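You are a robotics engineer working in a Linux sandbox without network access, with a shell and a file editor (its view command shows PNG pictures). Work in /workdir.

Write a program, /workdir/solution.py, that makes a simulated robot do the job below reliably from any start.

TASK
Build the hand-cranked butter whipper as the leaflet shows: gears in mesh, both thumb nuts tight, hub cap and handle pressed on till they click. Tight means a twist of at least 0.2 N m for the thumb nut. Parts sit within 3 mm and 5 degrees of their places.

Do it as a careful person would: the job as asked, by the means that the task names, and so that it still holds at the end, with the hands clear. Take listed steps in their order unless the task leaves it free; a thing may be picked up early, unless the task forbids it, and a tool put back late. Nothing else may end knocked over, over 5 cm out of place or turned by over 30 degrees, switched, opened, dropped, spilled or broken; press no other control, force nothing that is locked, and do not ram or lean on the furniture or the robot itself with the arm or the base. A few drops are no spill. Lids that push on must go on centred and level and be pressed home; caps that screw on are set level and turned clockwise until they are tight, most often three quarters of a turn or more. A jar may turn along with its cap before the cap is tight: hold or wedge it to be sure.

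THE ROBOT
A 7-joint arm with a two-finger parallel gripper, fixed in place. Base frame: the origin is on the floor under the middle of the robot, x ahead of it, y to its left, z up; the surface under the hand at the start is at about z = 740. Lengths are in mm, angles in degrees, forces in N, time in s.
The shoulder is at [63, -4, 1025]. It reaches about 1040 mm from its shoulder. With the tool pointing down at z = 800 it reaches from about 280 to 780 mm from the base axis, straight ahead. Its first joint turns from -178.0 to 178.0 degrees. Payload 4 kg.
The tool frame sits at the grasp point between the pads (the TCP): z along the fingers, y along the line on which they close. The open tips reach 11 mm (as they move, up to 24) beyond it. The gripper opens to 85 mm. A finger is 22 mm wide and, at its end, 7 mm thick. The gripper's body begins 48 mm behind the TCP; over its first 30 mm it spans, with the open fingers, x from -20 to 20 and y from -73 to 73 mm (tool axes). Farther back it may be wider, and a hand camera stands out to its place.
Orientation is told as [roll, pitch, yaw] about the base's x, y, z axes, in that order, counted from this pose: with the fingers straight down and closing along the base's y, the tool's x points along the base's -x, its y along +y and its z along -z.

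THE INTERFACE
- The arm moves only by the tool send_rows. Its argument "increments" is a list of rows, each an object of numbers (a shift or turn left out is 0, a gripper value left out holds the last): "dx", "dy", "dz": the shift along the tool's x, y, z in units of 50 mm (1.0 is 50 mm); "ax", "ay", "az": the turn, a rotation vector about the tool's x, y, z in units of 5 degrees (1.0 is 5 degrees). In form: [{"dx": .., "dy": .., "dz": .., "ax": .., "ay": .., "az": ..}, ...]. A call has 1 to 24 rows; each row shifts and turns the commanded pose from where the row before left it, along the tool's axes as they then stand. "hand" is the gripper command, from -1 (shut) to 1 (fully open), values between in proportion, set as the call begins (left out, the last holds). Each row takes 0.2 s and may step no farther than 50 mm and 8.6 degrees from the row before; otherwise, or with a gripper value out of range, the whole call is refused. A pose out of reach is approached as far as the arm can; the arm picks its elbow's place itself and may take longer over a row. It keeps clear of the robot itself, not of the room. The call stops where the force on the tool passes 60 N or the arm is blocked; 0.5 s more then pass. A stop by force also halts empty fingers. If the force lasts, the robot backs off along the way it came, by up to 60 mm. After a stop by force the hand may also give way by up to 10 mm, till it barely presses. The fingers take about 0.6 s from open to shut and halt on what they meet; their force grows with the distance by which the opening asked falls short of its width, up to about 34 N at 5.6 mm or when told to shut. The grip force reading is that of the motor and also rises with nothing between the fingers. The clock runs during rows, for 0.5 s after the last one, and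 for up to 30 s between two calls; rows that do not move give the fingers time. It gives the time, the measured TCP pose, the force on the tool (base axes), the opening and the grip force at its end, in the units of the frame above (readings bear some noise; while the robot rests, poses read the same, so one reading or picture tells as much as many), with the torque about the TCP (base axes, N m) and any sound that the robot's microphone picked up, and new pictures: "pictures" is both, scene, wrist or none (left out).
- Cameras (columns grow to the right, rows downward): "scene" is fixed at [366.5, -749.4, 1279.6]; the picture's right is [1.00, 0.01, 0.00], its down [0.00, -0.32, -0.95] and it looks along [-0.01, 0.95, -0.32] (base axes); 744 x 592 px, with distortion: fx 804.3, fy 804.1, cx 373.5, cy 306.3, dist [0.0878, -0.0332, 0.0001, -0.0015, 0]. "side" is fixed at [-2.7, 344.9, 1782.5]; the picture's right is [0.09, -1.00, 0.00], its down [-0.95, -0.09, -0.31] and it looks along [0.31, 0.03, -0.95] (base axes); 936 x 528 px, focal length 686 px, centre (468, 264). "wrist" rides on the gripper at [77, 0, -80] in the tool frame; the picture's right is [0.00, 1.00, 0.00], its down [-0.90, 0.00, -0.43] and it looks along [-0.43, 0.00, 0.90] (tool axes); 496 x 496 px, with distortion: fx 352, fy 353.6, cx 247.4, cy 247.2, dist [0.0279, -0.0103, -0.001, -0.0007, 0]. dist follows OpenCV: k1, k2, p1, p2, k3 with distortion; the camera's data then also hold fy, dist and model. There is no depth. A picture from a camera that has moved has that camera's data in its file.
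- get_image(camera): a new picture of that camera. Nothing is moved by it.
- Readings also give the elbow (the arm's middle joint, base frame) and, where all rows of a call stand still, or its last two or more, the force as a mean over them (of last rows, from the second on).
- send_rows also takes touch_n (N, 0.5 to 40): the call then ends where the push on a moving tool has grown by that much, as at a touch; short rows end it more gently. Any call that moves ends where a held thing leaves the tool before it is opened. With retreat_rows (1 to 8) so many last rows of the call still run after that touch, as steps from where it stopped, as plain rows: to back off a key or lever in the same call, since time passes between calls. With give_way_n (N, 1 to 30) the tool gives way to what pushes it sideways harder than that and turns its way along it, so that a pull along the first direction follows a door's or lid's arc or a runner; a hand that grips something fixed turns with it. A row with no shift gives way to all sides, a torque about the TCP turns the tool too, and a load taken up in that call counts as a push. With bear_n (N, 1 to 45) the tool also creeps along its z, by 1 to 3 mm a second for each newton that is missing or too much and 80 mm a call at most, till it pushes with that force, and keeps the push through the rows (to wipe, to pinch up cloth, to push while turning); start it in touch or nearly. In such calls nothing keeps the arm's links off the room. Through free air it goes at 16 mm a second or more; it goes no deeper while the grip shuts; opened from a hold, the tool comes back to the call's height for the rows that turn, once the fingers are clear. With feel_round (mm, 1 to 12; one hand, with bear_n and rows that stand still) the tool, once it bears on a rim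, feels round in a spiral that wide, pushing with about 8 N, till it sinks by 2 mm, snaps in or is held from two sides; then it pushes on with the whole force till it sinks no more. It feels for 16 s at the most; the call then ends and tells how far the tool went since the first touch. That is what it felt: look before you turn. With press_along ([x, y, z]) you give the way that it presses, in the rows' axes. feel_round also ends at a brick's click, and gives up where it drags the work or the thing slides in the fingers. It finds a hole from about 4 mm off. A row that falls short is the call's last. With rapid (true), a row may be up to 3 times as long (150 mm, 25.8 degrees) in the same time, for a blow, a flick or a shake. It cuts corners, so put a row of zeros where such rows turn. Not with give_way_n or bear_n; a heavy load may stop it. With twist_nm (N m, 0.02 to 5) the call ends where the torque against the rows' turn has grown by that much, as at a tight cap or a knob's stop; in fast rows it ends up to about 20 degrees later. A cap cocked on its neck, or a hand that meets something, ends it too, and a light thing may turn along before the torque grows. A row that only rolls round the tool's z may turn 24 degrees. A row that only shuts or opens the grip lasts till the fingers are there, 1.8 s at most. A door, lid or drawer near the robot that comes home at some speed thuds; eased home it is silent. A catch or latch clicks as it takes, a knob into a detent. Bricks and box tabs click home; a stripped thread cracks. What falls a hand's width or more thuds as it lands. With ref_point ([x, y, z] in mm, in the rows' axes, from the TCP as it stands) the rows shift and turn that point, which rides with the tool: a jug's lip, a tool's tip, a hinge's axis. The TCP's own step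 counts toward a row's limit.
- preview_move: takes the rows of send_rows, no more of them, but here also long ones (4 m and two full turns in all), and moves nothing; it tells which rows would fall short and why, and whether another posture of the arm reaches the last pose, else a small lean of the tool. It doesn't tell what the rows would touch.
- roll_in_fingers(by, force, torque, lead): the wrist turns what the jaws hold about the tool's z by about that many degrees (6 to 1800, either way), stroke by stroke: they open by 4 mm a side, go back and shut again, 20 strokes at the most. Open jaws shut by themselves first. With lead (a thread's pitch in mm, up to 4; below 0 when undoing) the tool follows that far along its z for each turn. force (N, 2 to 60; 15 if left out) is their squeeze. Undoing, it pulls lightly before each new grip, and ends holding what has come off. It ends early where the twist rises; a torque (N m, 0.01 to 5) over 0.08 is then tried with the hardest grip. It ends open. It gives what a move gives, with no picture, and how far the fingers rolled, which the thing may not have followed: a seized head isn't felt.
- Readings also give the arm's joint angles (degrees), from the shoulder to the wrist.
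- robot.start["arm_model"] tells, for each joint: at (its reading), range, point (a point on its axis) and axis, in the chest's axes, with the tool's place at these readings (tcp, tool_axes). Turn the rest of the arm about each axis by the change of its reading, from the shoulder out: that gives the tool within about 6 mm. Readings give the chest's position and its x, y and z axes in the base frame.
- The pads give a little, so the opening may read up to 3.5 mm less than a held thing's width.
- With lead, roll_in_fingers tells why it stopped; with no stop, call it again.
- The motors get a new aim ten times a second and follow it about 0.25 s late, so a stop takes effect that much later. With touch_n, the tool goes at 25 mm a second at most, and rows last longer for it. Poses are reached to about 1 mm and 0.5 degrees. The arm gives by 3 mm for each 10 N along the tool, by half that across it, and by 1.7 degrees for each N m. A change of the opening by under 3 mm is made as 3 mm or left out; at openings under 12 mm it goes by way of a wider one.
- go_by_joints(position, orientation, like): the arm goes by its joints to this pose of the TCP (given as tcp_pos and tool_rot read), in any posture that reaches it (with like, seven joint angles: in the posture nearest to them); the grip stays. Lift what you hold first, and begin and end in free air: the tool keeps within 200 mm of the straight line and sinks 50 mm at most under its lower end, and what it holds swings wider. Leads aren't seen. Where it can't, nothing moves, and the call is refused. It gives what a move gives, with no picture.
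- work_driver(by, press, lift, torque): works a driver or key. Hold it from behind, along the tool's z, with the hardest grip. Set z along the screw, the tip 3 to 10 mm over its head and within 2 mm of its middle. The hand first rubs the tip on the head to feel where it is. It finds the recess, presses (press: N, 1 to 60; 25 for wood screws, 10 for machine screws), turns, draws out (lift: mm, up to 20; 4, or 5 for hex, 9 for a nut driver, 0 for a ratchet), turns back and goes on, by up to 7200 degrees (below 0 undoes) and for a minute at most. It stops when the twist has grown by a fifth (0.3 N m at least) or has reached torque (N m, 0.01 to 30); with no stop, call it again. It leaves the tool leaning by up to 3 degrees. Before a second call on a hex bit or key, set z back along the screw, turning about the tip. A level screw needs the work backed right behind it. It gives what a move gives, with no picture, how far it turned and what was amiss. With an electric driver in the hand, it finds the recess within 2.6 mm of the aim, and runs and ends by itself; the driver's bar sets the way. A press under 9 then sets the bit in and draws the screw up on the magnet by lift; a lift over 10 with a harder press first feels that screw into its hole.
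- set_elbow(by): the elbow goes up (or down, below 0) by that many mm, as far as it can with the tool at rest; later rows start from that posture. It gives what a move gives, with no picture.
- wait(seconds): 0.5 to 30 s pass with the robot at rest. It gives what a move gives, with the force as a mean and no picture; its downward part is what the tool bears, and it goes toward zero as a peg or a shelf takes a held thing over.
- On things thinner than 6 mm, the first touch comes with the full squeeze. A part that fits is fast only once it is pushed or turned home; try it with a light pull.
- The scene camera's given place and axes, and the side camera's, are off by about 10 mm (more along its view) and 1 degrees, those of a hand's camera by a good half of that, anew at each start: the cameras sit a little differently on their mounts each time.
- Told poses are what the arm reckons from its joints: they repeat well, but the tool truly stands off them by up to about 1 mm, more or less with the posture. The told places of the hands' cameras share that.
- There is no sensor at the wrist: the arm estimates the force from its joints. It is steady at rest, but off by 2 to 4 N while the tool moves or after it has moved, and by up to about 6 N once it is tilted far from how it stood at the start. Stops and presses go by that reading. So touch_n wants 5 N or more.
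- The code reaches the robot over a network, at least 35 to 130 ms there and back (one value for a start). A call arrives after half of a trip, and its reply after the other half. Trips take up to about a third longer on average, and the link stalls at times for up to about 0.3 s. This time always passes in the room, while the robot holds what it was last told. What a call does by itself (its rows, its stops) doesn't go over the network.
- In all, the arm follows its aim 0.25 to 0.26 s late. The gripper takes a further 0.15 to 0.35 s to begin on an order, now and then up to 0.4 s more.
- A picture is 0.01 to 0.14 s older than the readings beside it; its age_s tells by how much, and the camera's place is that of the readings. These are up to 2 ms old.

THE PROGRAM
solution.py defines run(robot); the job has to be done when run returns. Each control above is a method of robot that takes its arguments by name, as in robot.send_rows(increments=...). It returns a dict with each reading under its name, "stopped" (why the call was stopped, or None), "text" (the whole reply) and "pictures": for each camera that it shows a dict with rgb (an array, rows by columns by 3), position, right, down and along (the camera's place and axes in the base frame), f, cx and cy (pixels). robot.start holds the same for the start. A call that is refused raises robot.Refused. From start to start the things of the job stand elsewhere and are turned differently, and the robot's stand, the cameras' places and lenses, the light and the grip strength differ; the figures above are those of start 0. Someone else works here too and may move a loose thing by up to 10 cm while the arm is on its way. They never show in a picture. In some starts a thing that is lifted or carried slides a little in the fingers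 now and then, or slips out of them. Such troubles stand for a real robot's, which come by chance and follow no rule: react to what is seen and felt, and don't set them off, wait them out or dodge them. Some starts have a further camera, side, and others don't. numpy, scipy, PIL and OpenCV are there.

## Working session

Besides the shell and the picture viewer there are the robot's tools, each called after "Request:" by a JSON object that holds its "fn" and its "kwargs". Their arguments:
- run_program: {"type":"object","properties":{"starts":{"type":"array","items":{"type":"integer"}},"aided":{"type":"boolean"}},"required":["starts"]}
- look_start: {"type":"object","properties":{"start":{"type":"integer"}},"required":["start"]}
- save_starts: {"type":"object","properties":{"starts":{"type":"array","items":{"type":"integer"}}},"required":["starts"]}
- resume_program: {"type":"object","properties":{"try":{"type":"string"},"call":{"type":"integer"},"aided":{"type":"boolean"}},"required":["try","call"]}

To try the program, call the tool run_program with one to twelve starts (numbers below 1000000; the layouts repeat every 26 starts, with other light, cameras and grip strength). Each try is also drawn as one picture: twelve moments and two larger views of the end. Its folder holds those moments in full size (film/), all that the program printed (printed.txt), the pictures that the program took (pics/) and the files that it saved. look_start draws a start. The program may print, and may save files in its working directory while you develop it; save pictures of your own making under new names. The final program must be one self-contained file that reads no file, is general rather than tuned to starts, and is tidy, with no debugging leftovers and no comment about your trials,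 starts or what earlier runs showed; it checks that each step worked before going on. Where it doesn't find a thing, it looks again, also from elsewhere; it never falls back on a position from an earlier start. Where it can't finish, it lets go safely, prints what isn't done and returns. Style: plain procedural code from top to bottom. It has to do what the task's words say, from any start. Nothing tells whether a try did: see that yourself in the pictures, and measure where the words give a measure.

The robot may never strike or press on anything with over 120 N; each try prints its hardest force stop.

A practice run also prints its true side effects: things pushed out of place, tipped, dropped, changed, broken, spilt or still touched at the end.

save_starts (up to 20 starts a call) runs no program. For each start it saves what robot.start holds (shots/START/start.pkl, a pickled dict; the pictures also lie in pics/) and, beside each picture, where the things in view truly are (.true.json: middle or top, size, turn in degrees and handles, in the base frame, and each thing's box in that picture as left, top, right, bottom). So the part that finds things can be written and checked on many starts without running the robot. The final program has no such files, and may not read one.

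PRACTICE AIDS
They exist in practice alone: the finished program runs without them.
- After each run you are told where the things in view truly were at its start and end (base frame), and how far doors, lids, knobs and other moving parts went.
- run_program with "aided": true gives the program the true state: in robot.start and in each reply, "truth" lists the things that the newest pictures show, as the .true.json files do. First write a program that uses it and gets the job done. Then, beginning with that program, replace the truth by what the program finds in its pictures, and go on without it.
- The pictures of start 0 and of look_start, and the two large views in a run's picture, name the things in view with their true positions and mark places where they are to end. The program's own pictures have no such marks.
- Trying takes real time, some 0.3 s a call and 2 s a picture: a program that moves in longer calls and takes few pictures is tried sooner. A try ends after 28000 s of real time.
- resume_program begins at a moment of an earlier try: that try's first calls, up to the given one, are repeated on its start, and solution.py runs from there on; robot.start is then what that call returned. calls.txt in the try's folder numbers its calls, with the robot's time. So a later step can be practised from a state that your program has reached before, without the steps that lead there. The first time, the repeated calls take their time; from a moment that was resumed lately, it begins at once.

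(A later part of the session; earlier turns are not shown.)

```bash
cd /workdir && cat src/50_motion.py src/60_planning.py src/70_survey.py
```

```text
# ---------------------------------------------------------------- moving the arm

FULL_STRETCH = 730.0  # from the shoulder to the wrist
TRAVEL_HEIGHT = TABLE + 200  # of the lowest point of the hand and its load
TRAVEL_RADIUS = 590.0


def arm_for(tool):
    """The arm's stretch, its elbow's height and the wrist's bend and roll for a tool pose, with the elbow up."""
    wrist = tool[:3, 3] - HAND_LENGTH * tool[:3, 2] - SHOULDER
    stretch, out = norm(wrist), unit(wrist)
    cos = np.clip((FOREARM ** 2 + stretch ** 2 - UPPER_ARM ** 2) / (2 * FOREARM * stretch), -1, 1)
    forearm = cos * out - np.sqrt(1 - cos ** 2) * unit([0, 0, 1] - out[2] * out)
    x, y, z = forearm @ tool[:3, :3]
    return SimpleNamespace(stretch=stretch, elbow=SHOULDER[2] + wrist[2] - FOREARM * forearm[2],
                           bend=np.degrees(np.arccos(z)), roll=np.degrees(np.arctan2(y, x)))


def within_reach(tool):
    """The pose, drawn in towards the robot as far as the arm needs."""
    while arm_for(tool).stretch > FULL_STRETCH:
        tool = at(*-2 * polar(azimuth(tool), 0, 0)[:3, 0]) @ tool
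    return tool


def lean_and_yaw(tool):
    """Splits the tool's orientation into a lean (rotation vector) and a yaw that follows the wrist's roll."""
    axis = np.cross([0, 0, -1], tool[:3, 2])
    lean = unit(axis) * np.degrees(np.arctan2(norm(axis), -tool[2, 2]))
    about = azimuth(tool) + arm_for(tool).roll - 180
    return np.r_[lean, about + wrap(yaw_of(turn(*-lean) @ tool @ DOWN) - about)]


def line(start, end, step=45.0, angle=7.5):
    """Tool poses from start to end, at most step mm and angle degrees apart."""
    first, last, shift = lean_and_yaw(start), lean_and_yaw(end), end[:3, 3] - start[:3, 3]
    turning = norm(last[:3] - first[:3]) + abs(last[3] - first[3])
    count = int(np.ceil(max(norm(shift) / step, turning / angle, 1)))
    poses = []
    for share in np.arange(1, count + 1) / count:
        now = first + share * (last - first)
        poses.append(at(*start[:3, 3] + share * shift) @ turn(*now[:3]) @ turn(z=now[3]) @ DOWN)
    return poses


def rows_for(poses):
    rows = []
    for start, end in zip([S.aim] + poses, poses):
        change = inv(start) @ end
        rows.append(dict(zip(('dx', 'dy', 'dz', 'ax', 'ay', 'az'), np.r_[change[:3, 3] / 50, rotvec(change) / 5].tolist())))
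    return rows


def note(reply):
    S.reply, S.tool = reply, tool_of(reply)
    S.heard += str(reply.get('heard', ''))


def send(poses, gap=None, pictures='none', **guards):
    """Moves through the poses. Returns False where one of the guards stopped the move."""
    if gap is not None:
        guards['hand'] = float(np.clip(gap / 42.5 - 1, -1, 1))
    for first in range(0, len(poses), 24):
        batch = poses[first:first + 24]
        wanted = pictures if first + 24 >= len(poses) else 'none'
        note(S.robot.send_rows(increments=rows_for(batch), pictures=wanted, **guards))
        S.aim, stopped = batch[-1], S.reply['stopped']
        missed = norm((S.aim - S.tool)[:3, 3])
        if stopped and "row's line" in stopped:
            S.aim = raised(S.aim, S.tool[2, 3] - S.aim[2, 3])
        elif stopped or 'out of reach' in S.reply['text']:
            S.aim = S.tool
        if S.held and abs(S.reply['finger_gap'] - S.held.gap) > 2.5 and gap is None:
            S.held.lost, S.held = True, None
            raise Trouble('it slipped out of the fingers')
        if stopped and ('touch_n' in guards or 'twist_nm' in guards):
            return False
        if stopped or 'out of reach' in S.reply['text'] and missed > 8:
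            raise Trouble(stopped or 'a pose was out of reach')
    return True


def set_gap(gap):
    send([S.aim], gap)


def look(poses=(), gap=None):
    """Moves through the poses in free air and takes a picture."""
    poses = list(poses) or [S.aim]
    send(poses + poses[-1:], gap, 'wrist')
    view = view_of(S.reply)
    S.camera_places.append(inv(view.tool) @ view.told)
    place = np.mean(S.camera_places, axis=0)
    place[:3, :3] = Rotation.from_matrix(place[:3, :3]).as_matrix()
    S.tool = view.tool = view.told @ inv(place)  # the camera's pose is told more finely than the TCP's
    miss = inv(S.aim) @ S.tool
    S.aim = S.aim @ nudge(0.25 * np.r_[miss[:3, 3], rotvec(miss)])  # most of a miss is scatter, the rest is drift
    return view


def overhead(tool):
    """The pose above this one at which the hand and its load clear all that stands on the table."""
    points = hand_points(40)
    if S.held:
        points = np.vstack([points, apply(S.held.grip, SHAPES[S.held.name].skin[::20])])
    return raised(tool, max(0.0, TRAVEL_HEIGHT - apply(tool, points)[:, 2].min()))


def route(goal):
    """Poses that lead up, round the robot and down to the goal."""
    ends = [overhead(S.aim), overhead(goal)]
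    if apart(*ends) > 150:
        ends[1:1] = [polar(azimuth(end), min(0, TRAVEL_RADIUS - radius(end)), 0) @ inv(polar(azimuth(end), 0, 0)) @ end
                     for end in ends]
    poses = [S.aim]
    for corner in ends + [goal]:
        if not np.allclose(corner, poses[-1], atol=1e-3):
            poses += line(poses[-1], corner)
    return [within_reach(pose) for pose in poses[1:]]


# ---------------------------------------------------------------- choosing a grasp

def box_points(low, high, spacing):
    """Points on the faces of a box."""
    sides = [np.linspace(a, b, int((b - a) / spacing) + 2) for a, b in zip(low, high)]
    points = np.stack(np.meshgrid(*sides), -1).reshape(-1, 3)
    return points[((points == low) | (points == high)).any(1)]


def hand_points(gap):
    """Points on the hand's surface, in the tool's frame. The fingertips may come close to what lies below them."""
    boxes = finger_boxes(gap)[:4]
    boxes[0, 1] += 1, 0, -1.5
    finger = np.vstack([box_points(*box, spacing) for box, spacing in zip(boxes, (3, 4, 5, 7))])
    body = [box_points(*box, 8) for box in (([-30, -40, -95], [30, 40, -48]), ([38, -25, -128], [105, 25, -73]),
                                            ([-60, -25, -130], [-30, 25, -82]), ([35, -48, -168], [83, 48, -126]))]
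    wrist = [np.column_stack([ring(42.0, np.arange(0, 360, 15)), np.full(24, z)]) for z in range(-300, -85, 12)]
    return np.vstack([finger, finger * [1, -1, 1]] + body + wrist)


ANY_YAW = np.arange(0, 360, 15)
ASTRIDE_A_GAP = np.arange(15, 360, 30)  # each pad meets two teeth of twelve
LEANS = (0, 8, -8, 16, -16, 24, -24, 32, 40)
ABOVE_PART = 45.0


def hold(width, spots, yaws=ANY_YAW, leans=LEANS):
    """How a part is held: its width there, and upright frames at the fingertips' depth, closing along their y."""
    return SimpleNamespace(width=width, frames=[spot @ turn(z=yaw) for spot in spots for yaw in yaws], leans=leans)


HOLDS = {
    'bowl': hold(3, [turn(z=yaw) @ at(0, 44.8, 48) for yaw in ANY_YAW], (0, 180)),
    'beater': hold(10.2, [at(z=52)]),
    'lid': hold(7.8, [at(RED_X, 0, 21)]),
    'pinion': hold(26.9, [at(z=2)], ASTRIDE_A_GAP),
    'blue gear': hold(26.9, [at(z=12.5)], ASTRIDE_A_GAP),
    'red gear': hold(18, [at(z=20)]),
    'sleeve': hold(17, [at(z=11)]),
    'bar': hold(28, [at(x, 0, z) for x in (0, -12) for z in (-1, 0.8)], (0, 180), LEANS[:7]),
    'nut': hold(27, [at(z=2.5)]),
    'crank': hold(27, [at(z=1.5)], (0, 180)),
    'cap': hold(20, [at(z=2)]),
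    'handle': hold(26, [at(z=17)]),
    'lying handle': hold(26, [inv(LYING) @ at(5, 0, 13) @ turn(x=roll) @ at(z=abs(roll) / 2 - 11) for roll in (0, -14, 14)],
                         (0, 180), (-30, -22, -15, 0, 15, 25, 35, 45, 55)),
}


def tool_at(frame, lean):
    """The tool's pose with its fingertips at the frame, leaning about the line on which they close."""
    corner_drop = 7 * abs(np.sin(np.radians(lean)))
    return frame @ at(z=corner_drop) @ DOWN @ turn(y=lean) @ at(np.clip(lean / 2, -4, 4), 0, -24.2)


def strain(tool, rise):
    """The cost of a pose for the arm, which must also be able to rise from it."""
    arm, lean = arm_for(tool), 180 - tilt_of(tool)
    stretch = arm_for(raised(tool, rise)).stretch
    beyond = [stretch - FULL_STRETCH, abs(arm.roll) - 170, arm.bend - 108, 20 - arm.bend, lean - 80]
    return ((lean / 12) ** 2 + (arm.roll / 50) ** 2 + (max(0, stretch - 690) / 12) ** 2
            + sum(300 + 20 * excess for excess in beyond if excess > 0))


def crowding(obstacles, tool, hand):
    """The cost of the hand's nearness to the table, to known things and to foreign ones."""
    points, cost = apply(tool, hand), 0.0
    for tree, limit in ((obstacles, np.inf), (S.foreign, 120)):
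        gaps = np.minimum(tree.query(points, distance_upper_bound=14)[0], points[:, 2] - TABLE)
        nearest = np.maximum(np.sort(gaps)[:8], 0)
        cost = max(cost, min(limit, 10 * np.exp(-nearest / 2).sum() + 200 * (nearest[0] < 1.3)))
    return cost


def obstacles_of(things):
    return cKDTree(np.vstack([apply(thing.pose, SHAPES[thing.name].skin) for thing in things]))


def open_gap(width):
    return max(width + 12, 22)


def loose_gap(width):
    return max(width + 6, 16)


def choose_grasp(thing, seats, rise, hovering=False):
    """The best way to take a thing and bring it to one of the seats, each given as (pose, cost)."""
    how = HOLDS['lying ' + thing.name if tilt_of(thing.pose) > 45 else thing.name]
    here, there = obstacles_of(S.things), obstacles_of([t for t in S.things if t is not thing])
    opened, loosened = hand_points(open_gap(how.width)), hand_points(loose_gap(how.width))
    options = []
    for frame in how.frames:
        for lean in how.leans:
            grasp = tool_at(frame, lean)
            tool = thing.pose @ grasp
            detour = hovering * min(12, (apart(tool, S.aim) + norm(rotvec(inv(S.aim) @ tool))) / 4)
            options.append((strain(tool, ABOVE_PART) + detour, frame, grasp))
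    best, known = SimpleNamespace(cost=np.inf), {}
    for cost, frame, grasp in sorted(options, key=lambda option: option[0]):
        if cost < best.cost:
            cost += crowding(here, thing.pose @ grasp, opened)
        ends = [(cost + extra + strain(seat @ grasp, rise), seat) for seat, extra in seats if cost < best.cost]
        for total, seat in sorted(ends, key=lambda end: end[0]):
            if total < best.cost:
                key = (np.round(seat @ grasp, 2) + 0.0).tobytes()
                if key not in known:
                    known[key] = crowding(there, seat @ grasp, loosened)
                if total + known[key] < best.cost:
                    best = SimpleNamespace(cost=total + known[key], thing=thing, frame=frame, grasp=grasp, seat=seat,
                                           width=how.width, seats=seats, rise=rise)
    return best


# ---------------------------------------------------------------- looking over the table

def vantage(angle, distance, z=1085.0, lean=25.0, yaw=180.0):
    """A tool pose for looking; at a lean of 25 degrees the camera looks straight down."""
    return polar(angle, distance, z) @ turn(z=yaw) @ DOWN @ turn(y=lean)


def look_from(vantages):
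    return [look(route(pose), None if S.held else 85) for pose in vantages]


def sweep(shift=0):
    """Pictures of the whole table within reach: an outer row and an inner one."""
    outer = [vantage(angle - shift, 585, 1085 + 4 * shift) for angle in np.linspace(-24, 81, 8)]
    inner = [vantage(angle - shift, 420, 1050 + 4 * shift) for angle in np.linspace(-15, 80, 6)]
    return look_from(inner[::-1] + outer)


def take_normal_posture():
    joints = S.reply['joint angles']
    if abs(joints[2]) > 35 or abs(joints[4]) > 60 or min(joints[3], joints[5]) < 0:
        angle = float(np.clip(azimuth(S.tool), 0, 70))
        goal = vantage(angle, 560, 1085)
        orientation = Rotation.from_matrix((goal @ DOWN)[:3, :3]).as_euler('xyz', degrees=True)
        note(S.robot.go_by_joints(position=goal[:3, 3].tolist(), orientation=orientation.tolist(),
                                  like=[angle, 20, 0, 70, 0, 65, 0]))
        S.aim = S.tool


def calibrate(base):
    """Looks at the base with the hand turned four ways, to learn how the camera sits on it. Returns the base's pose."""
    angle, distance = azimuth(base), min(radius(base), 640)
    poses = [vantage(angle, distance, TABLE + 225, 0, 180 + roll) for roll in (-115, -40, 40, 115)]
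    views = look_from(poses + [vantage(angle, distance - 30, TABLE + 230)])
    base = spot_base(views)
    if base is not None:
        base, share = fit_mount(views, base)
        dbg('calibration', share, S.mount[:3, 3], rotvec(S.mount))
        if share > 0.35:
            return base
    S.mount = np.eye(4)
    return None


def survey_table():
    """Calibrates the camera, and finds the parts and what stands near them."""
    missing = [step.name for step in STEPS] + ['leaflet']
    views = []
    for shift in (0, 7, -7):
        views = views[-14:] + sweep(shift)
        if not S.calibrated:
            rough = spot_base(views[-14:])
            pose = None if rough is None else calibrate(rough)
            if pose is None:
                views = []
                continue
            S.base, S.calibrated = SimpleNamespace(name='base', pose=pose, built=True, lost=False), True
            S.things, S.table_tone = [S.base], table_tone(views, pose)
        maps = level_maps(views)
        missing = find_things(missing, views, maps)
        map_the_rest(maps)
        dbg('survey, missing', missing)
        if set(missing) <= {'leaflet'}:
            return
    if not S.calibrated:
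        raise Trouble('the base is nowhere to be seen')


def search(name, stray=None):
    """Looks for a part: about the place of the stray one, then all over the table. Lists what it finds."""
    known, S.things = S.things, [thing for thing in S.things if thing is not stray]
    near = stray.pose if stray else S.base.pose
    angle, distance = np.clip(azimuth(near), -20, 72), np.clip(radius(near) - 40, 400, 585)
    close = [vantage(angle + side, distance - 50 * (side == 0), 1050) for side in (-11, 0, 11)]
    views = []
    for shift in (None, 0, 7):
        views += look_from(close) if shift is None else sweep(shift)
        if not find_things([name], views, level_maps(views)):
            dbg('found again', name, S.things[-1].pose[:3, 3], 'from', near[:3, 3])
            return S.things[-1:]
    S.things = known
    return []
```

```bash
cd /workdir && cat src/80_taking.py src/85_setting.py
```

```text
# ---------------------------------------------------------------- taking a part

def screens(thing):
    """The shapes and poses of the other things that may hide part of this one."""
    return [(SHAPES[other.name], other.pose) for other in S.things if other is not thing and other.name != 'leaflet'
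            and (other is S.held or apart(other.pose, thing.pose) < 130)]


def lower(goal, force=6.0, beyond=3.0):
    """Goes straight down to the goal and a little beyond, up to a touch. Returns how far above the goal it ends."""
    above = raised(goal, S.aim[2, 3] - goal[2, 3])
    send(line(S.aim, above) + line(above, raised(goal, -beyond), 4), touch_n=force)
    return S.tool[2, 3] - goal[2, 3]


def upwards(height):
    return [within_reach(pose) for pose in line(S.aim, raised(S.aim, height), 15)]


def go_up():
    height = overhead(S.aim)[2, 3] - S.aim[2, 3]
    if height > 1:
        send(upwards(height))


def loose_parts(name):
    """The parts of that name that still lie on the table, after a search for those whose place is unknown."""
    for thing in [thing for thing in S.things if thing.lost]:
        search(thing.name, thing)
        thing.lost = False
    found = [thing for thing in S.things if thing.name == name and not thing.built] or search(name)
    if not found:
        raise Trouble('it is nowhere to be seen')
    return found


def confirm(thing, view):
    """Corrects a loose part's pose from a close view, or finds that it is gone."""
    pose, share = settle(thing.name, thing.pose, [view], 4, screens(thing))
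    dbg('  confirm', thing.name, view.index, share, (pose - thing.pose)[:3, 3], wrap(yaw_of(pose) - yaw_of(thing.pose)))
    if share < 0.36 or share < 0.5 and not coloured_like(thing.name, pose, [view]):
        thing.lost = True
        raise Trouble('it is no longer where it was')
    thing.pose = pose


def approach(plan):
    """Brings the open fingers over a loose part and looks at it. Returns the plan, made anew for what it shows."""
    for _ in range(3):
        above = raised(plan.thing.pose @ plan.grasp, ABOVE_PART)
        dbg(plan.thing.name, 'plan', plan.cost, above[:3, 3], 'lean', 180 - tilt_of(above), 'rolls', arm_for(above).roll, arm_for(plan.seat @ plan.grasp).roll)
        confirm(plan.thing, look(route(above), open_gap(plan.width)))
        plan = choose_grasp(plan.thing, plan.seats, plan.rise, hovering=True)
        change = inv(above) @ raised(plan.thing.pose @ plan.grasp, ABOVE_PART)
        if norm(change[:3, 3]) < 16 and norm(rotvec(change)) < 20:
            break
    return plan


def pick_up(plan):
    """Takes and lifts a part. Returns the seat that suits the grasp."""
    plan = approach(plan)
    thing, expected = plan.thing, plan.thing.pose
    goal = expected @ plan.grasp
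    send([within_reach(pose) for pose in line(S.aim, raised(goal, ABOVE_PART - 5))])
    left = lower(goal, 7, 0)
    view = look()
    pose, share = fit(thing.name, expected, [view], [1.5, 1.5, 0.3, 0, 0, 2], screens(thing), COARSE)
    dbg('  around', view.index, 'left', left, share, (pose - expected)[:3, 3], (view.tool - goal)[:3, 3])
    if left > 2.5 or apart(pose, expected) > 2.5 or share < 0.3:
        raise Trouble('the fingers did not get round it')
    set_gap(0)
    if abs(S.reply['finger_gap'] - plan.width) > 2.5:
        raise Trouble('the fingers did not close on it')
    off_centre = (inv(view.tool) @ pose @ plan.frame)[1, 3]
    thing.grip, thing.frame = at(y=-off_centre) @ inv(view.tool) @ pose, plan.frame
    thing.gap, thing.home, thing.share, S.held = S.reply['finger_gap'], pose, share, thing
    check_grip(look(upwards(35)), [1, 0.7, 0.3, 0.7, 1.5, 2])
    return plan.seat


SLIDES = [at(), at(z=-3), at(z=-7), at(4), at(-4), turn(y=7), turn(y=-7)]


def check_grip(view, spreads=(0.5, 0.3, 0.3, 0.4, 0.7, 1)):
    """Measures how the held part sits in the fingers; it may have slid."""
    thing = S.held
    expected = view.tool @ thing.grip
    pivot = expected @ thing.frame @ at(z=6)
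    pose, share = fit(thing.name, expected, [view], spreads, pivot=pivot)
    if share < 0.88 * thing.share:
        guesses = [pivot @ slide @ inv(pivot) @ expected for slide in SLIDES]
        slid, better = best_of(fit(thing.name, guess, [view], [3, 0.5, 3, 1, 5, 4], (), COARSE, pivot)
                               for guess in guesses)
        dbg('  slid?', share, better, (inv(pivot) @ slid @ inv(expected) @ pivot)[:3, 3], rotvec(inv(pivot) @ slid @ inv(expected) @ pivot))
        if better > share + 0.08:
            pose, share = slid, better
    dbg('  grip', view.index, share, (inv(pivot) @ pose @ inv(expected) @ pivot)[:3, 3], rotvec(inv(pivot) @ pose @ inv(expected) @ pivot), 'gap', view.gap)
    thing.pose, thing.grip, thing.share = pose, inv(view.tool) @ pose, share


def let_go():
    """Stops pressing, opens the fingers a little and takes the hand up."""
    gap, S.held = loose_gap(S.reply['finger_gap']), None
    send([raised(S.aim, S.tool[2, 3] - S.aim[2, 3])], gap)
    go_up()


def put_down(pose):
    """Sets the held part down on the table."""
    thing = S.held
    check_grip(look(route(raised(pose @ inv(thing.grip), 25))))
    lower(pose @ inv(thing.grip), beyond=5)
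    thing.pose = pose
    let_go()


def stopovers(plan):
    """Poses on a free stretch of the table, each with the cost of taking the part from there to its seat."""
    thing, free = plan.thing, S.free_table.copy()
    for other in S.things:
        free &= ~footprint(other.name, other.pose, 40 if other is S.base else 0)
    room = np.minimum(cv2.distanceTransform(np.uint8(free), cv2.DIST_L2, 5) * CELL, 100)
    out = (map_cells() - SHOULDER[:2]) @ [1, 1j]
    merit = room - np.abs(np.abs(out) - 560) / 6 - np.abs(np.angle(out, deg=True) - 30) / 4
    spot = map_cells().reshape(-1, 2)[merit.argmax()]
    stance = min(KINDS[thing.name].stances, key=lambda stance: abs(tilt_of(stance) - tilt_of(thing.pose)))
    twins = [SimpleNamespace(name=thing.name, pose=at(*spot, TABLE, yaw) @ stance) for yaw in range(0, 360, 30)]
    dbg('  stopover', spot, room.ravel()[merit.argmax()])
    return [(twin.pose, choose_grasp(twin, plan.seats, plan.rise).cost) for twin in twins]


def fetch(name, seats, rise):
    """Takes a part so that it can go to one of the seats, setting it down on the way if no single grasp will do."""
    plan = min([choose_grasp(thing, seats, rise) for thing in loose_parts(name)], key=lambda plan: plan.cost)
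    if plan.cost > 150:
        detour = choose_grasp(plan.thing, stopovers(plan), 25)
        dbg('  detour', plan.cost, detour.cost)
        if detour.cost < plan.cost - 30:
            put_down(pick_up(detour))
            plan = choose_grasp(plan.thing, seats, rise)
    return pick_up(plan)


# ---------------------------------------------------------------- setting a part on

def step_of(name, host, spot, z, entry, period=0, mate=None, twist=0, rise=0):
    """A part goes to a spot of its host, z over the table and entry mm below where it first meets what takes it.

    It fits at every period degrees (0: at any turn) from the turn of its mate, or else of its host; where it
    sticks, it is tried twist degrees further. It is lined up rise mm over its seat.
    """
    return SimpleNamespace(name=name, host=host, spot=spot, z=z, entry=entry, period=period, mate=mate, twist=twist,
                           rise=rise or entry + 14)


STEPS = [
    step_of('bowl', 'base', (0, 0), 14, 5, rise=30),
    step_of('beater', 'bowl', (0, 0), 20, 17, rise=72),
    step_of('lid', 'base', (0, 0), 84, 50, 180),
    step_of('pinion', 'lid', (0, 0), 90, 10, 60, 'beater', 10, rise=38),
    step_of('blue gear', 'lid', BLUE_XY, 90.3, 25, 360 / 24, 'pinion', 2.5),
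    step_of('red gear', 'lid', (RED_X, 0), 103, 21, 360 / 28, 'blue gear', 2.2),
    step_of('sleeve', 'base', (-POST_X, 0), 90, 44),
    step_of('sleeve', 'base', (POST_X, 0), 90, 44),
    step_of('bar', 'base', (0, 0), 116, 41, 360),
    step_of('nut', 'base', (-POST_X, 0), 129.3, 4.7),
    step_of('nut', 'base', (POST_X, 0), 129.3, 4.7, rise=30),
    step_of('crank', 'red gear', (0, 0), 138.5, 19, 60, twist=3),
    step_of('cap', 'red gear', (0, 0), 150.5, 6.5),
    step_of('handle', 'crank', (CRANK_LENGTH, 0, 24), 147.5, 14),
]
DROOP = at(9) @ turn(y=3.6) @ at(-9)  # the crank tips over the edge of the hub until it rests on the nut


def built(name):
    return next(thing for thing in S.things if thing.name == name and thing.built)


def seats(step):
    """The poses in which the step's part fits, each with a cost."""
    x, y = (built(step.host).pose @ at(*step.spot))[:2, 3]
    mate = built(step.mate or step.host).pose
    yaw = yaw_of(mate) if step.period else 0
    if step.name in ('blue gear', 'red gear'):  # a gap faces a tooth of the mate's twelve
        towards = np.degrees(np.arctan2(y - mate[1, 3], x - mate[0, 3]))
        yaw = towards + 180 + (0.5 - (yaw - towards) / 30) * step.period
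    poses = [at(x, y, TABLE + step.z, yaw + angle) for angle in np.arange(0, 359, step.period or 15)]
    off_line = [wrap(yaw_of(pose) - yaw_of(S.base.pose)) for pose in poses]
    if step.name == 'lid':  # the crank's side should be within easy reach
        return [(pose, (max(0, radius(pose @ at(POST_X)) - 640) / 6) ** 2) for pose in poses]
    if step.name == 'red gear':  # its hexagon should let the crank lie along the bar
        return [(pose, abs(wrap(off, 60)) / 3) for pose, off in zip(poses, off_line)]
    return [(pose, 0) for pose, off in zip(poses, off_line) if step.name != 'crank' or abs(off) <= 30]


def shift_whipper(change):
    for thing in S.things:
        if thing.built:
            thing.pose = change @ thing.pose


def fit_whipper(view, spread, spans):
    """How far all that is built has moved as one, and the share of its edges that the view bears out."""
    parts = [thing for thing in S.things if thing.built]
    edges = [(view, visible_edges(view, SHAPES[part.name], part.pose, screens(part))) for part in parts]
    eye, rests = inv(camera_of(view)) @ S.base.pose, [inv(S.base.pose) @ part.pose for part in parts]
    values, share = adjust(lambda v: edges, lambda v: [eye @ at(*v) @ rest for rest in rests],
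                           [spread, spread, 0, 0.7 * spread], spans)
    return S.base.pose @ at(*values) @ inv(S.base.pose), share


def inspect_whipper():
    """Looks straight down on the whipper with the empty hand and measures where it stands. Returns the view."""
    for attempt in range(3):
        view, = look_from([vantage(azimuth(S.base.pose), radius(S.base.pose) - 30, TABLE + 225)])
        change, share = fit_whipper(view, 3, COARSE)
        if share < 0.45:
            change, share = best_of([(change, share), fit_whipper(view, 10, (20, 16, 12, 10) + COARSE)])
        dbg('  whipper', view.index, share, (change @ S.base.pose - S.base.pose)[:3, 3], yaw_of(change))
        if share > 0.33:
            shift_whipper(change)
            return view
        rough = spot_base(sweep(7 * attempt))
        if rough is not None:
            rough = rough @ turn(z=180 * (abs(wrap(yaw_of(rough) - yaw_of(S.base.pose))) > 90))
            shift_whipper(rough @ inv(S.base.pose))
    raise Trouble('the whipper is nowhere to be seen')


def line_up(step, seat, height):
    """Holds the part over its seat and looks at both. Returns the seat as the picture shows it."""
    above = raised(seat @ inv(S.held.grip), height)
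    view = look(route(above) if apart(above, S.aim) > 10 else [within_reach(pose) for pose in line(S.aim, above, 15)])
    check_grip(view)
    change, share = fit_whipper(view, 0.05, FINE)
    moved, better = fit_whipper(view, 3, COARSE)
    dbg('  whipper', share, (change @ seat - seat)[:2, 3], yaw_of(change), 'free', better, (moved @ seat - seat)[:2, 3], yaw_of(moved))
    if max(share, better) < 0.15:
        raise Trouble('the whipper is no longer where it was')
    shift_whipper(moved if better > max(share + 0.15, 0.45) else change)
    seat = min([pose for pose, _ in seats(step)], key=lambda pose: abs(wrap(yaw_of(pose) - yaw_of(seat))))
    dbg('  off', (S.held.pose - seat)[:3, 3], rotvec(S.held.pose @ inv(seat)))
    return seat


def set_on(step, seat):
    """Lowers the held part on to its seat, feeling round for the way in where it stops short."""
    seat = line_up(step, seat, step.rise)
    left = step.entry
    for attempt in range(13):
        outside = left > step.entry - 4
        if attempt % 4 == 1 and outside:
            seat = line_up(step, seat, step.entry + 5)
        elif attempt:
            send(upwards(4))
        stray = ring(max(0, attempt - 1) ** 0.5 * (0.8 if outside else 0.3), 137.5 * attempt)[0]
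        tried = at(*stray) @ seat @ turn(z=step.twist * (0, 1, -1, 2, -2, 3)[attempt % 6])
        left = lower(tried @ inv(S.held.grip), 6 + attempt // 3)
        dbg('  lowered', attempt, 'left', left, (S.tool @ S.held.grip - tried)[:2, 3], S.reply['contact_force'])
        if left < 2:
            return tried
    raise Trouble('it does not go on')


def check_seated(thing):
    """Makes sure that the part sits where it was let go, and measures how it and the gears have settled."""
    view, seat = inspect_whipper(), thing.pose
    pose, share = fit(thing.name, seat, [view], [1, 1, 1, 0, 0, 3], screens(thing), COARSE)
    dbg('  seated', share, (pose - seat)[:3, 3], wrap(yaw_of(pose) - yaw_of(seat)))
    if (share < 0.3 or norm((pose - seat)[:3, 3]) > 3.5) and search(thing.name, thing):
        raise Trouble('it has fallen off')
    thing.built = True
    for part in S.things:
        if part is thing or part.built and part.name in ('lid', 'pinion', 'blue gear', 'red gear', 'crank'):
            spread = 0.7 if part is thing else 0.1
            pose, share = fit(part.name, part.pose, [view], [spread, spread, 0, 0, 0, 3], screens(part))
            if share > 0.3:
                part.pose = pose


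def fit_part(step):
    """Brings the step's part from the table to its seat. Returns the part."""
    seat = fetch(step.name, seats(step), step.rise)
    thing, S.heard = S.held, ''
    thing.pose = set_on(step, seat)
    if step.name == 'crank':
        angle = wrap(yaw_of(S.base.pose) - yaw_of(thing.pose))
        send(circling(raised(S.aim, S.tool[2, 3] - S.aim[2, 3]), angle, thing.pose, 0))
        thing.pose = spun(thing.pose, angle, thing.pose) @ DROOP
    let_go()
    check_seated(thing)
    if step.name == 'lid' and abs(wrap(yaw_of(thing.pose) - yaw_of(S.base.pose))) > 90:
        S.base.pose = S.base.pose @ turn(z=180)
    return thing


# ---------------------------------------------------------------- screwing and pressing

PITCH = 1.25
NUT_SEAT = TABLE + 122
NUT_GAP = 36


def circling(tool, angle, pivot, climb):
    """Poses that carry the tool round the pivot's vertical."""
    count = int(np.ceil(max(abs(angle), 1) / (15 if tilt_of(tool) > 179.5 else 8)))
    return [raised(spun(tool, angle * k / count, pivot), climb * k / count) for k in range(1, count + 1)]


def choose_stroke(nut):
    """The tool's pose at the start of a stroke on the seated nut, and how far it can turn from there."""
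    obstacles, hand = obstacles_of([thing for thing in S.things if thing is not nut]), hand_points(NUT_GAP)
    frame, options = at(*nut.pose[:2, 3], NUT_SEAT + 3, azimuth(nut.pose) + 180), []
    for lean in (0, 8, 16, 24):
        tools = [tool_at(frame @ turn(z=angle), lean) for angle in range(120, -121, -15)]
        costs = [lean / 2 + strain(tool, 12) + crowding(obstacles, tool, hand) for tool in tools]
        for first in range(len(tools)):
            for count in range(3, min(13, len(tools) - first)):
                options.append((200 / count + max(costs[first:first + count + 1]), tools[first], 15 * count))
    dbg('  stroke plan', [(c, 180 - tilt_of(t), arm_for(t).roll, s) for c, t, s in [min(options, key=lambda option: option[0])]][0])
    return min(options, key=lambda option: option[0])[1:]


def tighten(nut):
    """Turns a nut down its thread, stroke by stroke, until it resists twice, and then as hard as the pads hold."""
    start, span = choose_stroke(nut)
    height, total, stops = nut.pose[2, 3] - NUT_SEAT, 0, 0
    send(route(raised(start, height + 12)), NUT_GAP)
    if lower(raised(start, height), 7, 0) > 2.5:
        raise Trouble('the fingers did not get round the nut')
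    while True:
        set_gap(0)
        if abs(S.reply['finger_gap'] - HOLDS['nut'].width) > 2.5:
            raise Trouble('the fingers did not close on the nut')
        if stops == 2 or total > 2900:
            break
        send(circling(S.aim, -span, nut.pose, -PITCH * span / 360 - 0.3), twist_nm=0.25)
        turned = wrap(yaw_of(start) - yaw_of(S.tool) - 90) + 90
        dbg('  stroke', bool(S.reply['stopped']), turned, total + turned, 'z', (S.tool - raised(start, height))[:3, 3], S.reply['contact_force'], S.reply['ft_torque'][2], S.reply['finger_gap'], S.reply['clock'])
        total, height = total + turned, max(0, height - PITCH * turned / 360)
        stops = stops + 1 if S.reply['stopped'] and turned < 40 and height < 1.5 else 0
        total += 20 * bool(S.reply['stopped'])
        set_gap(NUT_GAP)
        S.aim = raised(S.aim, S.tool[2, 3] - S.aim[2, 3])
        back = wrap(yaw_of(start) - yaw_of(S.aim) - 90) + 90
        send(circling(S.aim, back, nut.pose, start[2, 3] + height - S.aim[2, 3]) + [raised(start, height)])
    send(circling(S.aim, -40, nut.pose, 0))
    let_go()
    view, seat = inspect_whipper(), at(*nut.pose[:2, 3], NUT_SEAT)
    pose = best_of(fit('nut', raised(seat, z), [view], [0.2, 0.2, 2, 0, 0, 0], screens(nut)) for z in (0, 3, 7))[0]
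    dbg('  nut down', stops, total, (pose - seat)[:3, 3])
    nut.pose = seat
    if pose[2, 3] > NUT_SEAT + 3:
        nut.pose = pose
        raise Trouble('the nut has not gone down')


def clicked():
    return max(S.heard.rfind('snap'), S.heard.rfind('click')) > S.heard.rfind('pop')


def press_home(thing):
    """Presses on a part's top with the shut fingers until it clicks."""
    top = raised(thing.pose, SHAPES[thing.name].skin[:, 2].max() + 0.5)
    frame = at(*top[:3, 3], azimuth(top) + 180)
    obstacles, hand = obstacles_of([other for other in S.things if other is not thing]), hand_points(0)
    goal = min([frame @ turn(z=yaw) @ DOWN @ turn(y=lean) @ at(z=-fingertip(0))
                for lean in (0, 4, 8, 12, 16) for yaw in range(-90, 91, 30)],
               key=lambda tool: strain(tool, 12) + crowding(obstacles, tool, hand))
    send(route(raised(goal, 12)), 0)
    lower(goal, beyond=5)
    touching = S.aim
    for _ in range(8):
        if clicked() or abs(S.reply['contact_force'][2]) > 40:
            break
        send(line(S.aim, raised(S.aim, -4), 1.5))
        dbg('  press', (S.tool - goal)[:3, 3], S.reply['contact_force'])
    send(line(S.aim, raised(touching, 10), 8))
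    go_up()
    check_seated(thing)
    if not clicked():
        raise Trouble('it did not click')


# ---------------------------------------------------------------- the job

def back_off():
    """Leaves the hand empty and clear of everything."""
    if S.held:
        go_up()
        put_down(S.held.home)
    elif overhead(S.aim)[2, 3] > S.aim[2, 3] + 1:
        let_go()


def persist(name, action, subject):
    """Does an action, and after trouble backs off, looks at the whipper and tries again."""
    for attempt in range(6):
        try:
            if attempt:
                back_off()
                inspect_whipper()
            return action(subject)
        except Trouble as trouble:
            print(f'{name}: {trouble}')
            dbg('TROUBLE', name, trouble)
    raise Trouble(f'no way with the {name}')


def build(step):
    thing = persist(step.name, fit_part, step)
    if step.name == 'nut':
        persist(step.name, tighten, thing)
    if step.name in ('cap', 'handle'):
        persist(step.name, press_home, thing)


def run(robot):
    S.robot, S.held, S.heard, S.things, S.camera_places = robot, None, '', [], []
    S.mount, S.calibrated = np.eye(4), False
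    note(robot.start)
    S.aim = S.tool
    todo = list(STEPS)
    try:
        take_normal_posture()
        survey_table()
        while todo:
            build(todo[0])
            todo.pop(0)
    except (Trouble, robot.Refused) as trouble:
        print(f'Stopped ({trouble}). Not done:', ', '.join(step.name for step in todo))
        with suppress(Trouble, robot.Refused):
            back_off()
```

```bash
cd /workdir && cat dev/build.sh dev/wrap.py dev/lab.py dev/ov.py dev/show.py dev/tt.py dev/resume.sh dev/ed.py; cat tmp/s6.py tmp/s9.py; ls runs/030_start63 runs/030_start63/pics | head -40
```

```text
#!/bin/bash
# dev/build.sh [final | extra dev files...]
cd /workdir
if [ "$1" = final ]; then cat src/*.py | grep -v '^ *dbg(' > solution.py; else cat src/*.py "$@" dev/wrap.py > solution.py; fi
python -m py_compile solution.py && wc -l solution.py


# ================================================================ DEV ONLY
import pickle, time, traceback
np.set_printoptions(precision=1, suppress=True, linewidth=170)
DEV = SimpleNamespace(shots=[], n=0, truth=[], log=open('log.txt', 'w'), t0=time.time())
NAMES={'whipper base':'base','whipper bowl':'bowl','geared lid':'lid','bridge bar':'bar','wire beater':'beater','brass pinion':'pinion','blue double gear':'blue gear','red crank gear':'red gear','crank arm':'crank','black spacer sleeve':'sleeve','thumb nut':'nut','black hub cap':'cap','wooden crank handle':'handle','whipper leaflet':'leaflet'}
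def dbg(*a):
    print(DEV.n, *[round(float(x), 2) if isinstance(x, (float, np.floating)) else x for x in a], file=DEV.log, flush=True)
_note, _look, _run = note, look, run
def note(reply):
    DEV.n += 1
    if reply.get('truth'): DEV.truth = reply['truth']
    if reply.get('stopped') and "row's line" not in reply['stopped'] and 'torque grew' not in reply['stopped']: dbg('   STOPPED', reply['stopped'][:110])
    if 'out of reach' in reply['text']: dbg('   REACH', [l for l in reply['text'].split('\n') if 'reach' in l][0][:150], reply['tcp_pos'], reply['joint angles'])
    if reply.get('heard'): dbg('   heard', reply['heard'])
    _note(reply)
def look(poses=(), gap=None):
    v = _look(poses, gap); r = S.reply
    d = {k: r[k] for k in ('tcp_pos', 'tool_rot', 'finger_gap', 'joint angles')}; d.update(r['pictures']['wrist'])
    d.update(tag=f'c{DEV.n}', truth=r.get('truth'), tool=v.tool, mount=S.mount, held=(S.held.name, S.held.grip) if S.held else None,
             things=[(t.name, t.pose, t.built) for t in S.things])
    d['rgb'] = cv2.imencode('.png', d['rgb'])[1]; DEV.shots.append(d); v.index = len(DEV.shots) - 1
    return v
def run(robot):
    DEV.n = -1
    try: _run(robot)
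    except Exception: print(traceback.format_exc()[-1500:])
    finally:
        pickle.dump(DEV.shots, open('shots.pkl', 'wb')); print('calls', DEV.n, 'pics', len(DEV.shots), 'real', round(time.time() - DEV.t0), 'clock', S.reply['clock'])
_build = build
def build(step):
    k = [i for i, s in enumerate(ALL_STEPS) if s is step][0]
    state = {a: b for a, b in vars(S).items() if a not in ('robot', 'reply')}
    pickle.dump((k, state), open(f'state_{DEV.n}.pkl', 'wb')); dbg('==== STEP', k, step.name, 'clock', S.reply['clock'])
    _build(step)
ALL_STEPS = list(STEPS)
import sys,glob,pickle,time; sys.path.insert(0,'/workdir/dev')
for f in sorted(glob.glob('/workdir/src/*.py')): exec(compile(open(f).read(),f,'exec'))
from util import sheet,label
np.set_printoptions(precision=2,suppress=True,linewidth=170)
def mkview(d):
    p=dict(d); p['rgb']=cv2.imdecode(d['rgb'],1)
    v=view_of(dict(pictures={'wrist':p},tcp_pos=d['tcp_pos'],tool_rot=d['tool_rot'],finger_gap=d['finger_gap'])); v.tag=d.get('tag'); v.truth=d.get('truth'); v.raw=p['rgb']; return v
def views(f):
    L=pickle.load(open(f,'rb'))
    if isinstance(L,dict): L=L['shots']
    return [mkview(d) for d in L]
def overlay(v,items,others=(),z=3,size=None,centre=None,fingers=False):
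    im=cv2.resize(np.clip(255*(v.rgb/255)**0.8,0,255).astype(np.uint8),None,fx=z,fy=z,interpolation=cv2.INTER_CUBIC); allp=[]
    for form,pose in items:
        rows=visible_edges(v,SHAPES[form] if isinstance(form,str) else form,pose,others)
        px=project(v,apply(inv(camera_of(v))@pose,rows[:,:3])); allp.append(px)
        for p,w in zip(px,rows[:,9]): cv2.circle(im,tuple(np.round(((p+0.5)*z-0.5)*16).astype(int).tolist()),14,(0,255,255) if w>0.8 else (255,0,255),-1,cv2.LINE_AA,4)
    if fingers:
        u,w=np.meshgrid(np.arange(496),np.arange(496)); d=np.stack([(u-v.lens[0,2])/v.lens[0,0],(w-v.lens[1,2])/v.lens[1,1],u*0+1.],-1).reshape(-1,3)*400
        m=behind_fingers(v,apply(camera_of(v),d),0).reshape(496,496).astype(np.uint8)
        cv2.drawContours(im,cv2.findContours(cv2.resize(m,None,fx=z,fy=z),cv2.RETR_LIST,cv2.CHAIN_APPROX_NONE)[0],-1,(255,255,0),1)
    if size:
        allp=np.vstack(allp) if allp else np.zeros((0,2))
        c=(np.array(centre) if centre is not None else (allp.min(0)+allp.max(0))/2 if len(allp) else np.array([248,248]))*z
        im=cv2.getRectSubPix(im,(size,size),(float(round(c[0]))-.5,float(round(c[1]))-.5))
    return im
LYING=at(z=13)@turn(y=90)@at(z=-17.5)
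NAMES={'whipper base':'base','whipper bowl':'bowl','geared lid':'lid','bridge bar':'bar','wire beater':'beater','brass pinion':'pinion','blue double gear':'blue gear','red crank gear':'red gear','crank arm':'crank','black spacer sleeve':'sleeve','thumb nut':'nut','black hub cap':'cap','wooden crank handle':'handle','whipper leaflet':'leaflet'}
def true_pose(t):
    n=NAMES[t['name']]; c=t['centre']; z=c[2]-t['size'][2]/2
    if n=='handle' and t['tilt']>45: return at(c[0],c[1],c[2]-13,t['yaw'])@LYING
    if abs(z-740)<1: z=740
    P=at(c[0],c[1],z,t['yaw'])
    return P@at(-22) if n=='crank' else P@at(4,0) if n=='beater' else P
X0=nudge([1.7,-0.79,10.75,-0.61,-0.54,0.14])
def load_run(d):
    L=pickle.load(open(d+'/shots.pkl','rb')); V=[]
    for x in L:
        v=mkview(x); v.tool=x['tool']; v.mount=x['mount']; v.held=x['held']; v.things=x['things']; v.joints=x['joint angles']; V.append(v)
    return V
def truths(V):
    T=[]
    for v in V:
        for t in v.truth or []:
            if t['name'] in NAMES and not any(o['name']==t['name'] and o['centre']==t['centre'] for o in T): T.append(t)
    return [(NAMES[t['name']],true_pose(t)@at(0,-90*(t['name']=='whipper leaflet'))) for t in T]
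def dbg(*a): pass
exec(open('/workdir/dev/lab.py').read())
# ov.py RUN idx.. : overlay of what the program believes AFTER that picture (next shot's state) -> tmp/a.jpg
V=load_run('/workdir/runs/'+sys.argv[1]); ims=[]; z=2
for a in sys.argv[2:]:
    raw=a.endswith('r'); i=int(a.rstrip('r')); v=V[i]; w=V[min(i+1,len(V)-1)]; S.mount=w.mount
    items=[(n,p) for n,p,b in w.things if n!='leaflet' and not(v.held and n==v.held[0] and not b)]
    if v.held: items.append((v.held[0],v.tool@(w.held[1] if w.held else v.held[1])))
    im=overlay(v,[] if raw else items,[(SHAPES[n],p) for n,p in items],z)
    ims.append(label(im,f'{i} {v.tag}'))
sheet(ims,2,'/workdir/tmp/a.jpg')
import sys; sys.path.insert(0,'/workdir/dev')
from util import *
L=load(sys.argv[1]+'/shots.pkl'); a=int(sys.argv[2]) if len(sys.argv)>2 else 0; b=int(sys.argv[3]) if len(sys.argv)>3 else a+16
print(len(L)); sheet([label(d['rgb'],f"{i} {d['tag']}") for i,d in list(enumerate(L))[a:b]],4,'/workdir/tmp/a.jpg')
import sys,pickle
L=pickle.load(open('/workdir/runs/'+sys.argv[1]+'/shots.pkl','rb')); names=sys.argv[2].split(',')
for i in sys.argv[3:]:
    for t in L[int(i)]['truth'] or []:
        if any(n in t['name'] for n in names): print(i,{k:t[k] for k in t if k in('name','centre','size','yaw','tilt')})
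#!/bin/bash
# dev/resume.sh RUN CALL [LAST_STEP]: dev build that goes on from the saved state
cd /workdir; dev/build.sh >/dev/null
python - "$@" >> solution.py <<'P'
import sys,base64,zlib
b=base64.b64encode(zlib.compress(open(f'runs/{sys.argv[1]}/state_{sys.argv[2]}.pkl','rb').read())).decode()
print(f'''
import base64, zlib
_k, _state = pickle.loads(zlib.decompress(base64.b64decode("{b}")))
STEPS[:] = STEPS[_k:{int(sys.argv[3])+1 if len(sys.argv)>3 else ''}]
def take_normal_posture(): DEV.n = {sys.argv[2]}
def survey_table(): vars(S).update(_state)
''')
P
python -m py_compile solution.py && echo ok
def sub(f,a,b,n=1):
    f='/workdir/src/'+f if not f.startswith(('/','dev')) else f
    s=open(f).read(); assert s.count(a)>=1,(f,a); assert n==0 or s.count(a)==n,(f,a,s.count(a)); open(f,'w').write(s.replace(a,b))
exec(open('/workdir/dev/lab.py').read())
for f in sys.argv[1:]:
    A=load_run(f); V=A[:14]; t0=time.time(); T=truths(A[:19])
    S.mount=np.eye(4); S.calibrated=False; S.things=[]
    base,sh=fit_mount(A[14:19],spot_base(A[14:19])); S.calibrated=True
    S.table_tone=table_tone(V,base)
    maps=level_maps(V)
    left=find_things(list(KINDS)+['nut','sleeve','leaflet'],V,maps); txt=''
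    for t in S.things:
        c=[p for n,p in T if n==t.name]
        if not c: txt+=f' [{t.name}?]'; continue
        p=min(c,key=lambda p:apart(p,t.pose)); d=apart(p,t.pose); per=KINDS[t.name].period if t.name!='red gear' else 12.857
        dy=wrap(yaw_of(p)-yaw_of(t.pose),per) if per else np.degrees(np.arccos(min(1,p[:3,2]@t.pose[:3,2])))
        if d>(12 if t.name=='leaflet' else 2.5) or abs(dy)>4 or abs(p[2,3]-t.pose[2,3])>3: txt+=f' [{t.name} d{d:.0f} dz{t.pose[2,3]-p[2,3]:.0f} yaw{dy:.0f}]'
    F=foreign_things(maps)
    print(f,round(sh,2),'left',left,txt,f'{time.time()-t0:.0f}s',flush=True)
    im=sum(from_above(v,v.rgb*v.clear[...,None],TABLE) for v in V)/np.maximum(maps.seen[0],.01)[...,None]; im=np.ascontiguousarray(im.clip(0,255).astype(np.uint8))
    for p in F: cv2.circle(im,tuple(np.int32((p[:2]-MAP_CORNER)/2).tolist()),1,(int((p[2]-740)*2.3),0,255-int((p[2]-740)*2.3)),-1)
    for t in S.things: cv2.drawContours(im,cv2.findContours(np.uint8(footprint(t.name,t.pose)),0,1)[0],-1,(255,255,0),1)
    s=f.split('start')[1]; cv2.imwrite(f'tmp/map{s}.png',label(im[::-1],s)[:,:,::-1])
exec(open('/workdir/dev/lab.py').read())
f,name=sys.argv[1:3]
A=load_run(f); V=A[:14]; T=truths(A[:19])
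S.mount=np.eye(4); S.calibrated=False; S.things=[]
base,sh=fit_mount(A[14:19],spot_base(A[14:19])); S.calibrated=True
S.table_tone=table_tone(V,base)
maps=level_maps(V); P=[p for n,p in T if n==name]
for p,sc in candidates(name,KINDS[name].stances[0],maps,6):
    W=[v for v in V if len(tones_at(v,apply(p,SHAPES[name].skin[::200])))]
    q,s=settle(name,p,W); print(p[:2,3],round(sc,2),len(W),coloured_like(name,p,W),round(s,2),round(min(apart(q,t) for t in P),1))
p=P[0]; W=[v for v in V if len(tones_at(v,apply(p,SHAPES[name].skin[::200])))]
for v in W: print(np.median(tones_at(v,apply(p,SHAPES[name].skin[::20])),0)-S.table_tone, round(settle(name,p,[v])[1],2))
sheet([overlay(v,[],z=4,size=240,centre=project(v,apply(inv(camera_of(v)),p[:3,3]))) for v in W],8,'tmp/a.jpg')
runs/030_start63:
calls.txt
film
film.png
log.txt
pics
printed.txt
shots.pkl
solution.py
state_106.pkl
state_117.pkl
state_128.pkl
state_20.pkl
state_202.pkl
state_276.pkl
state_31.pkl
state_42.pkl
state_58.pkl
state_69.pkl
state_80.pkl
state_91.pkl

runs/030_start63/pics:
000_scene.json
000_scene.png
000_side.json
000_side.png
000_wrist.json
000_wrist.png
003_wrist.json
003_wrist.png
004_wrist.json
004_wrist.png
005_wrist.json
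005_wrist.png
007_wrist.json
007_wrist.png
008_wrist.json
008_wrist.png
009_wrist.json
```

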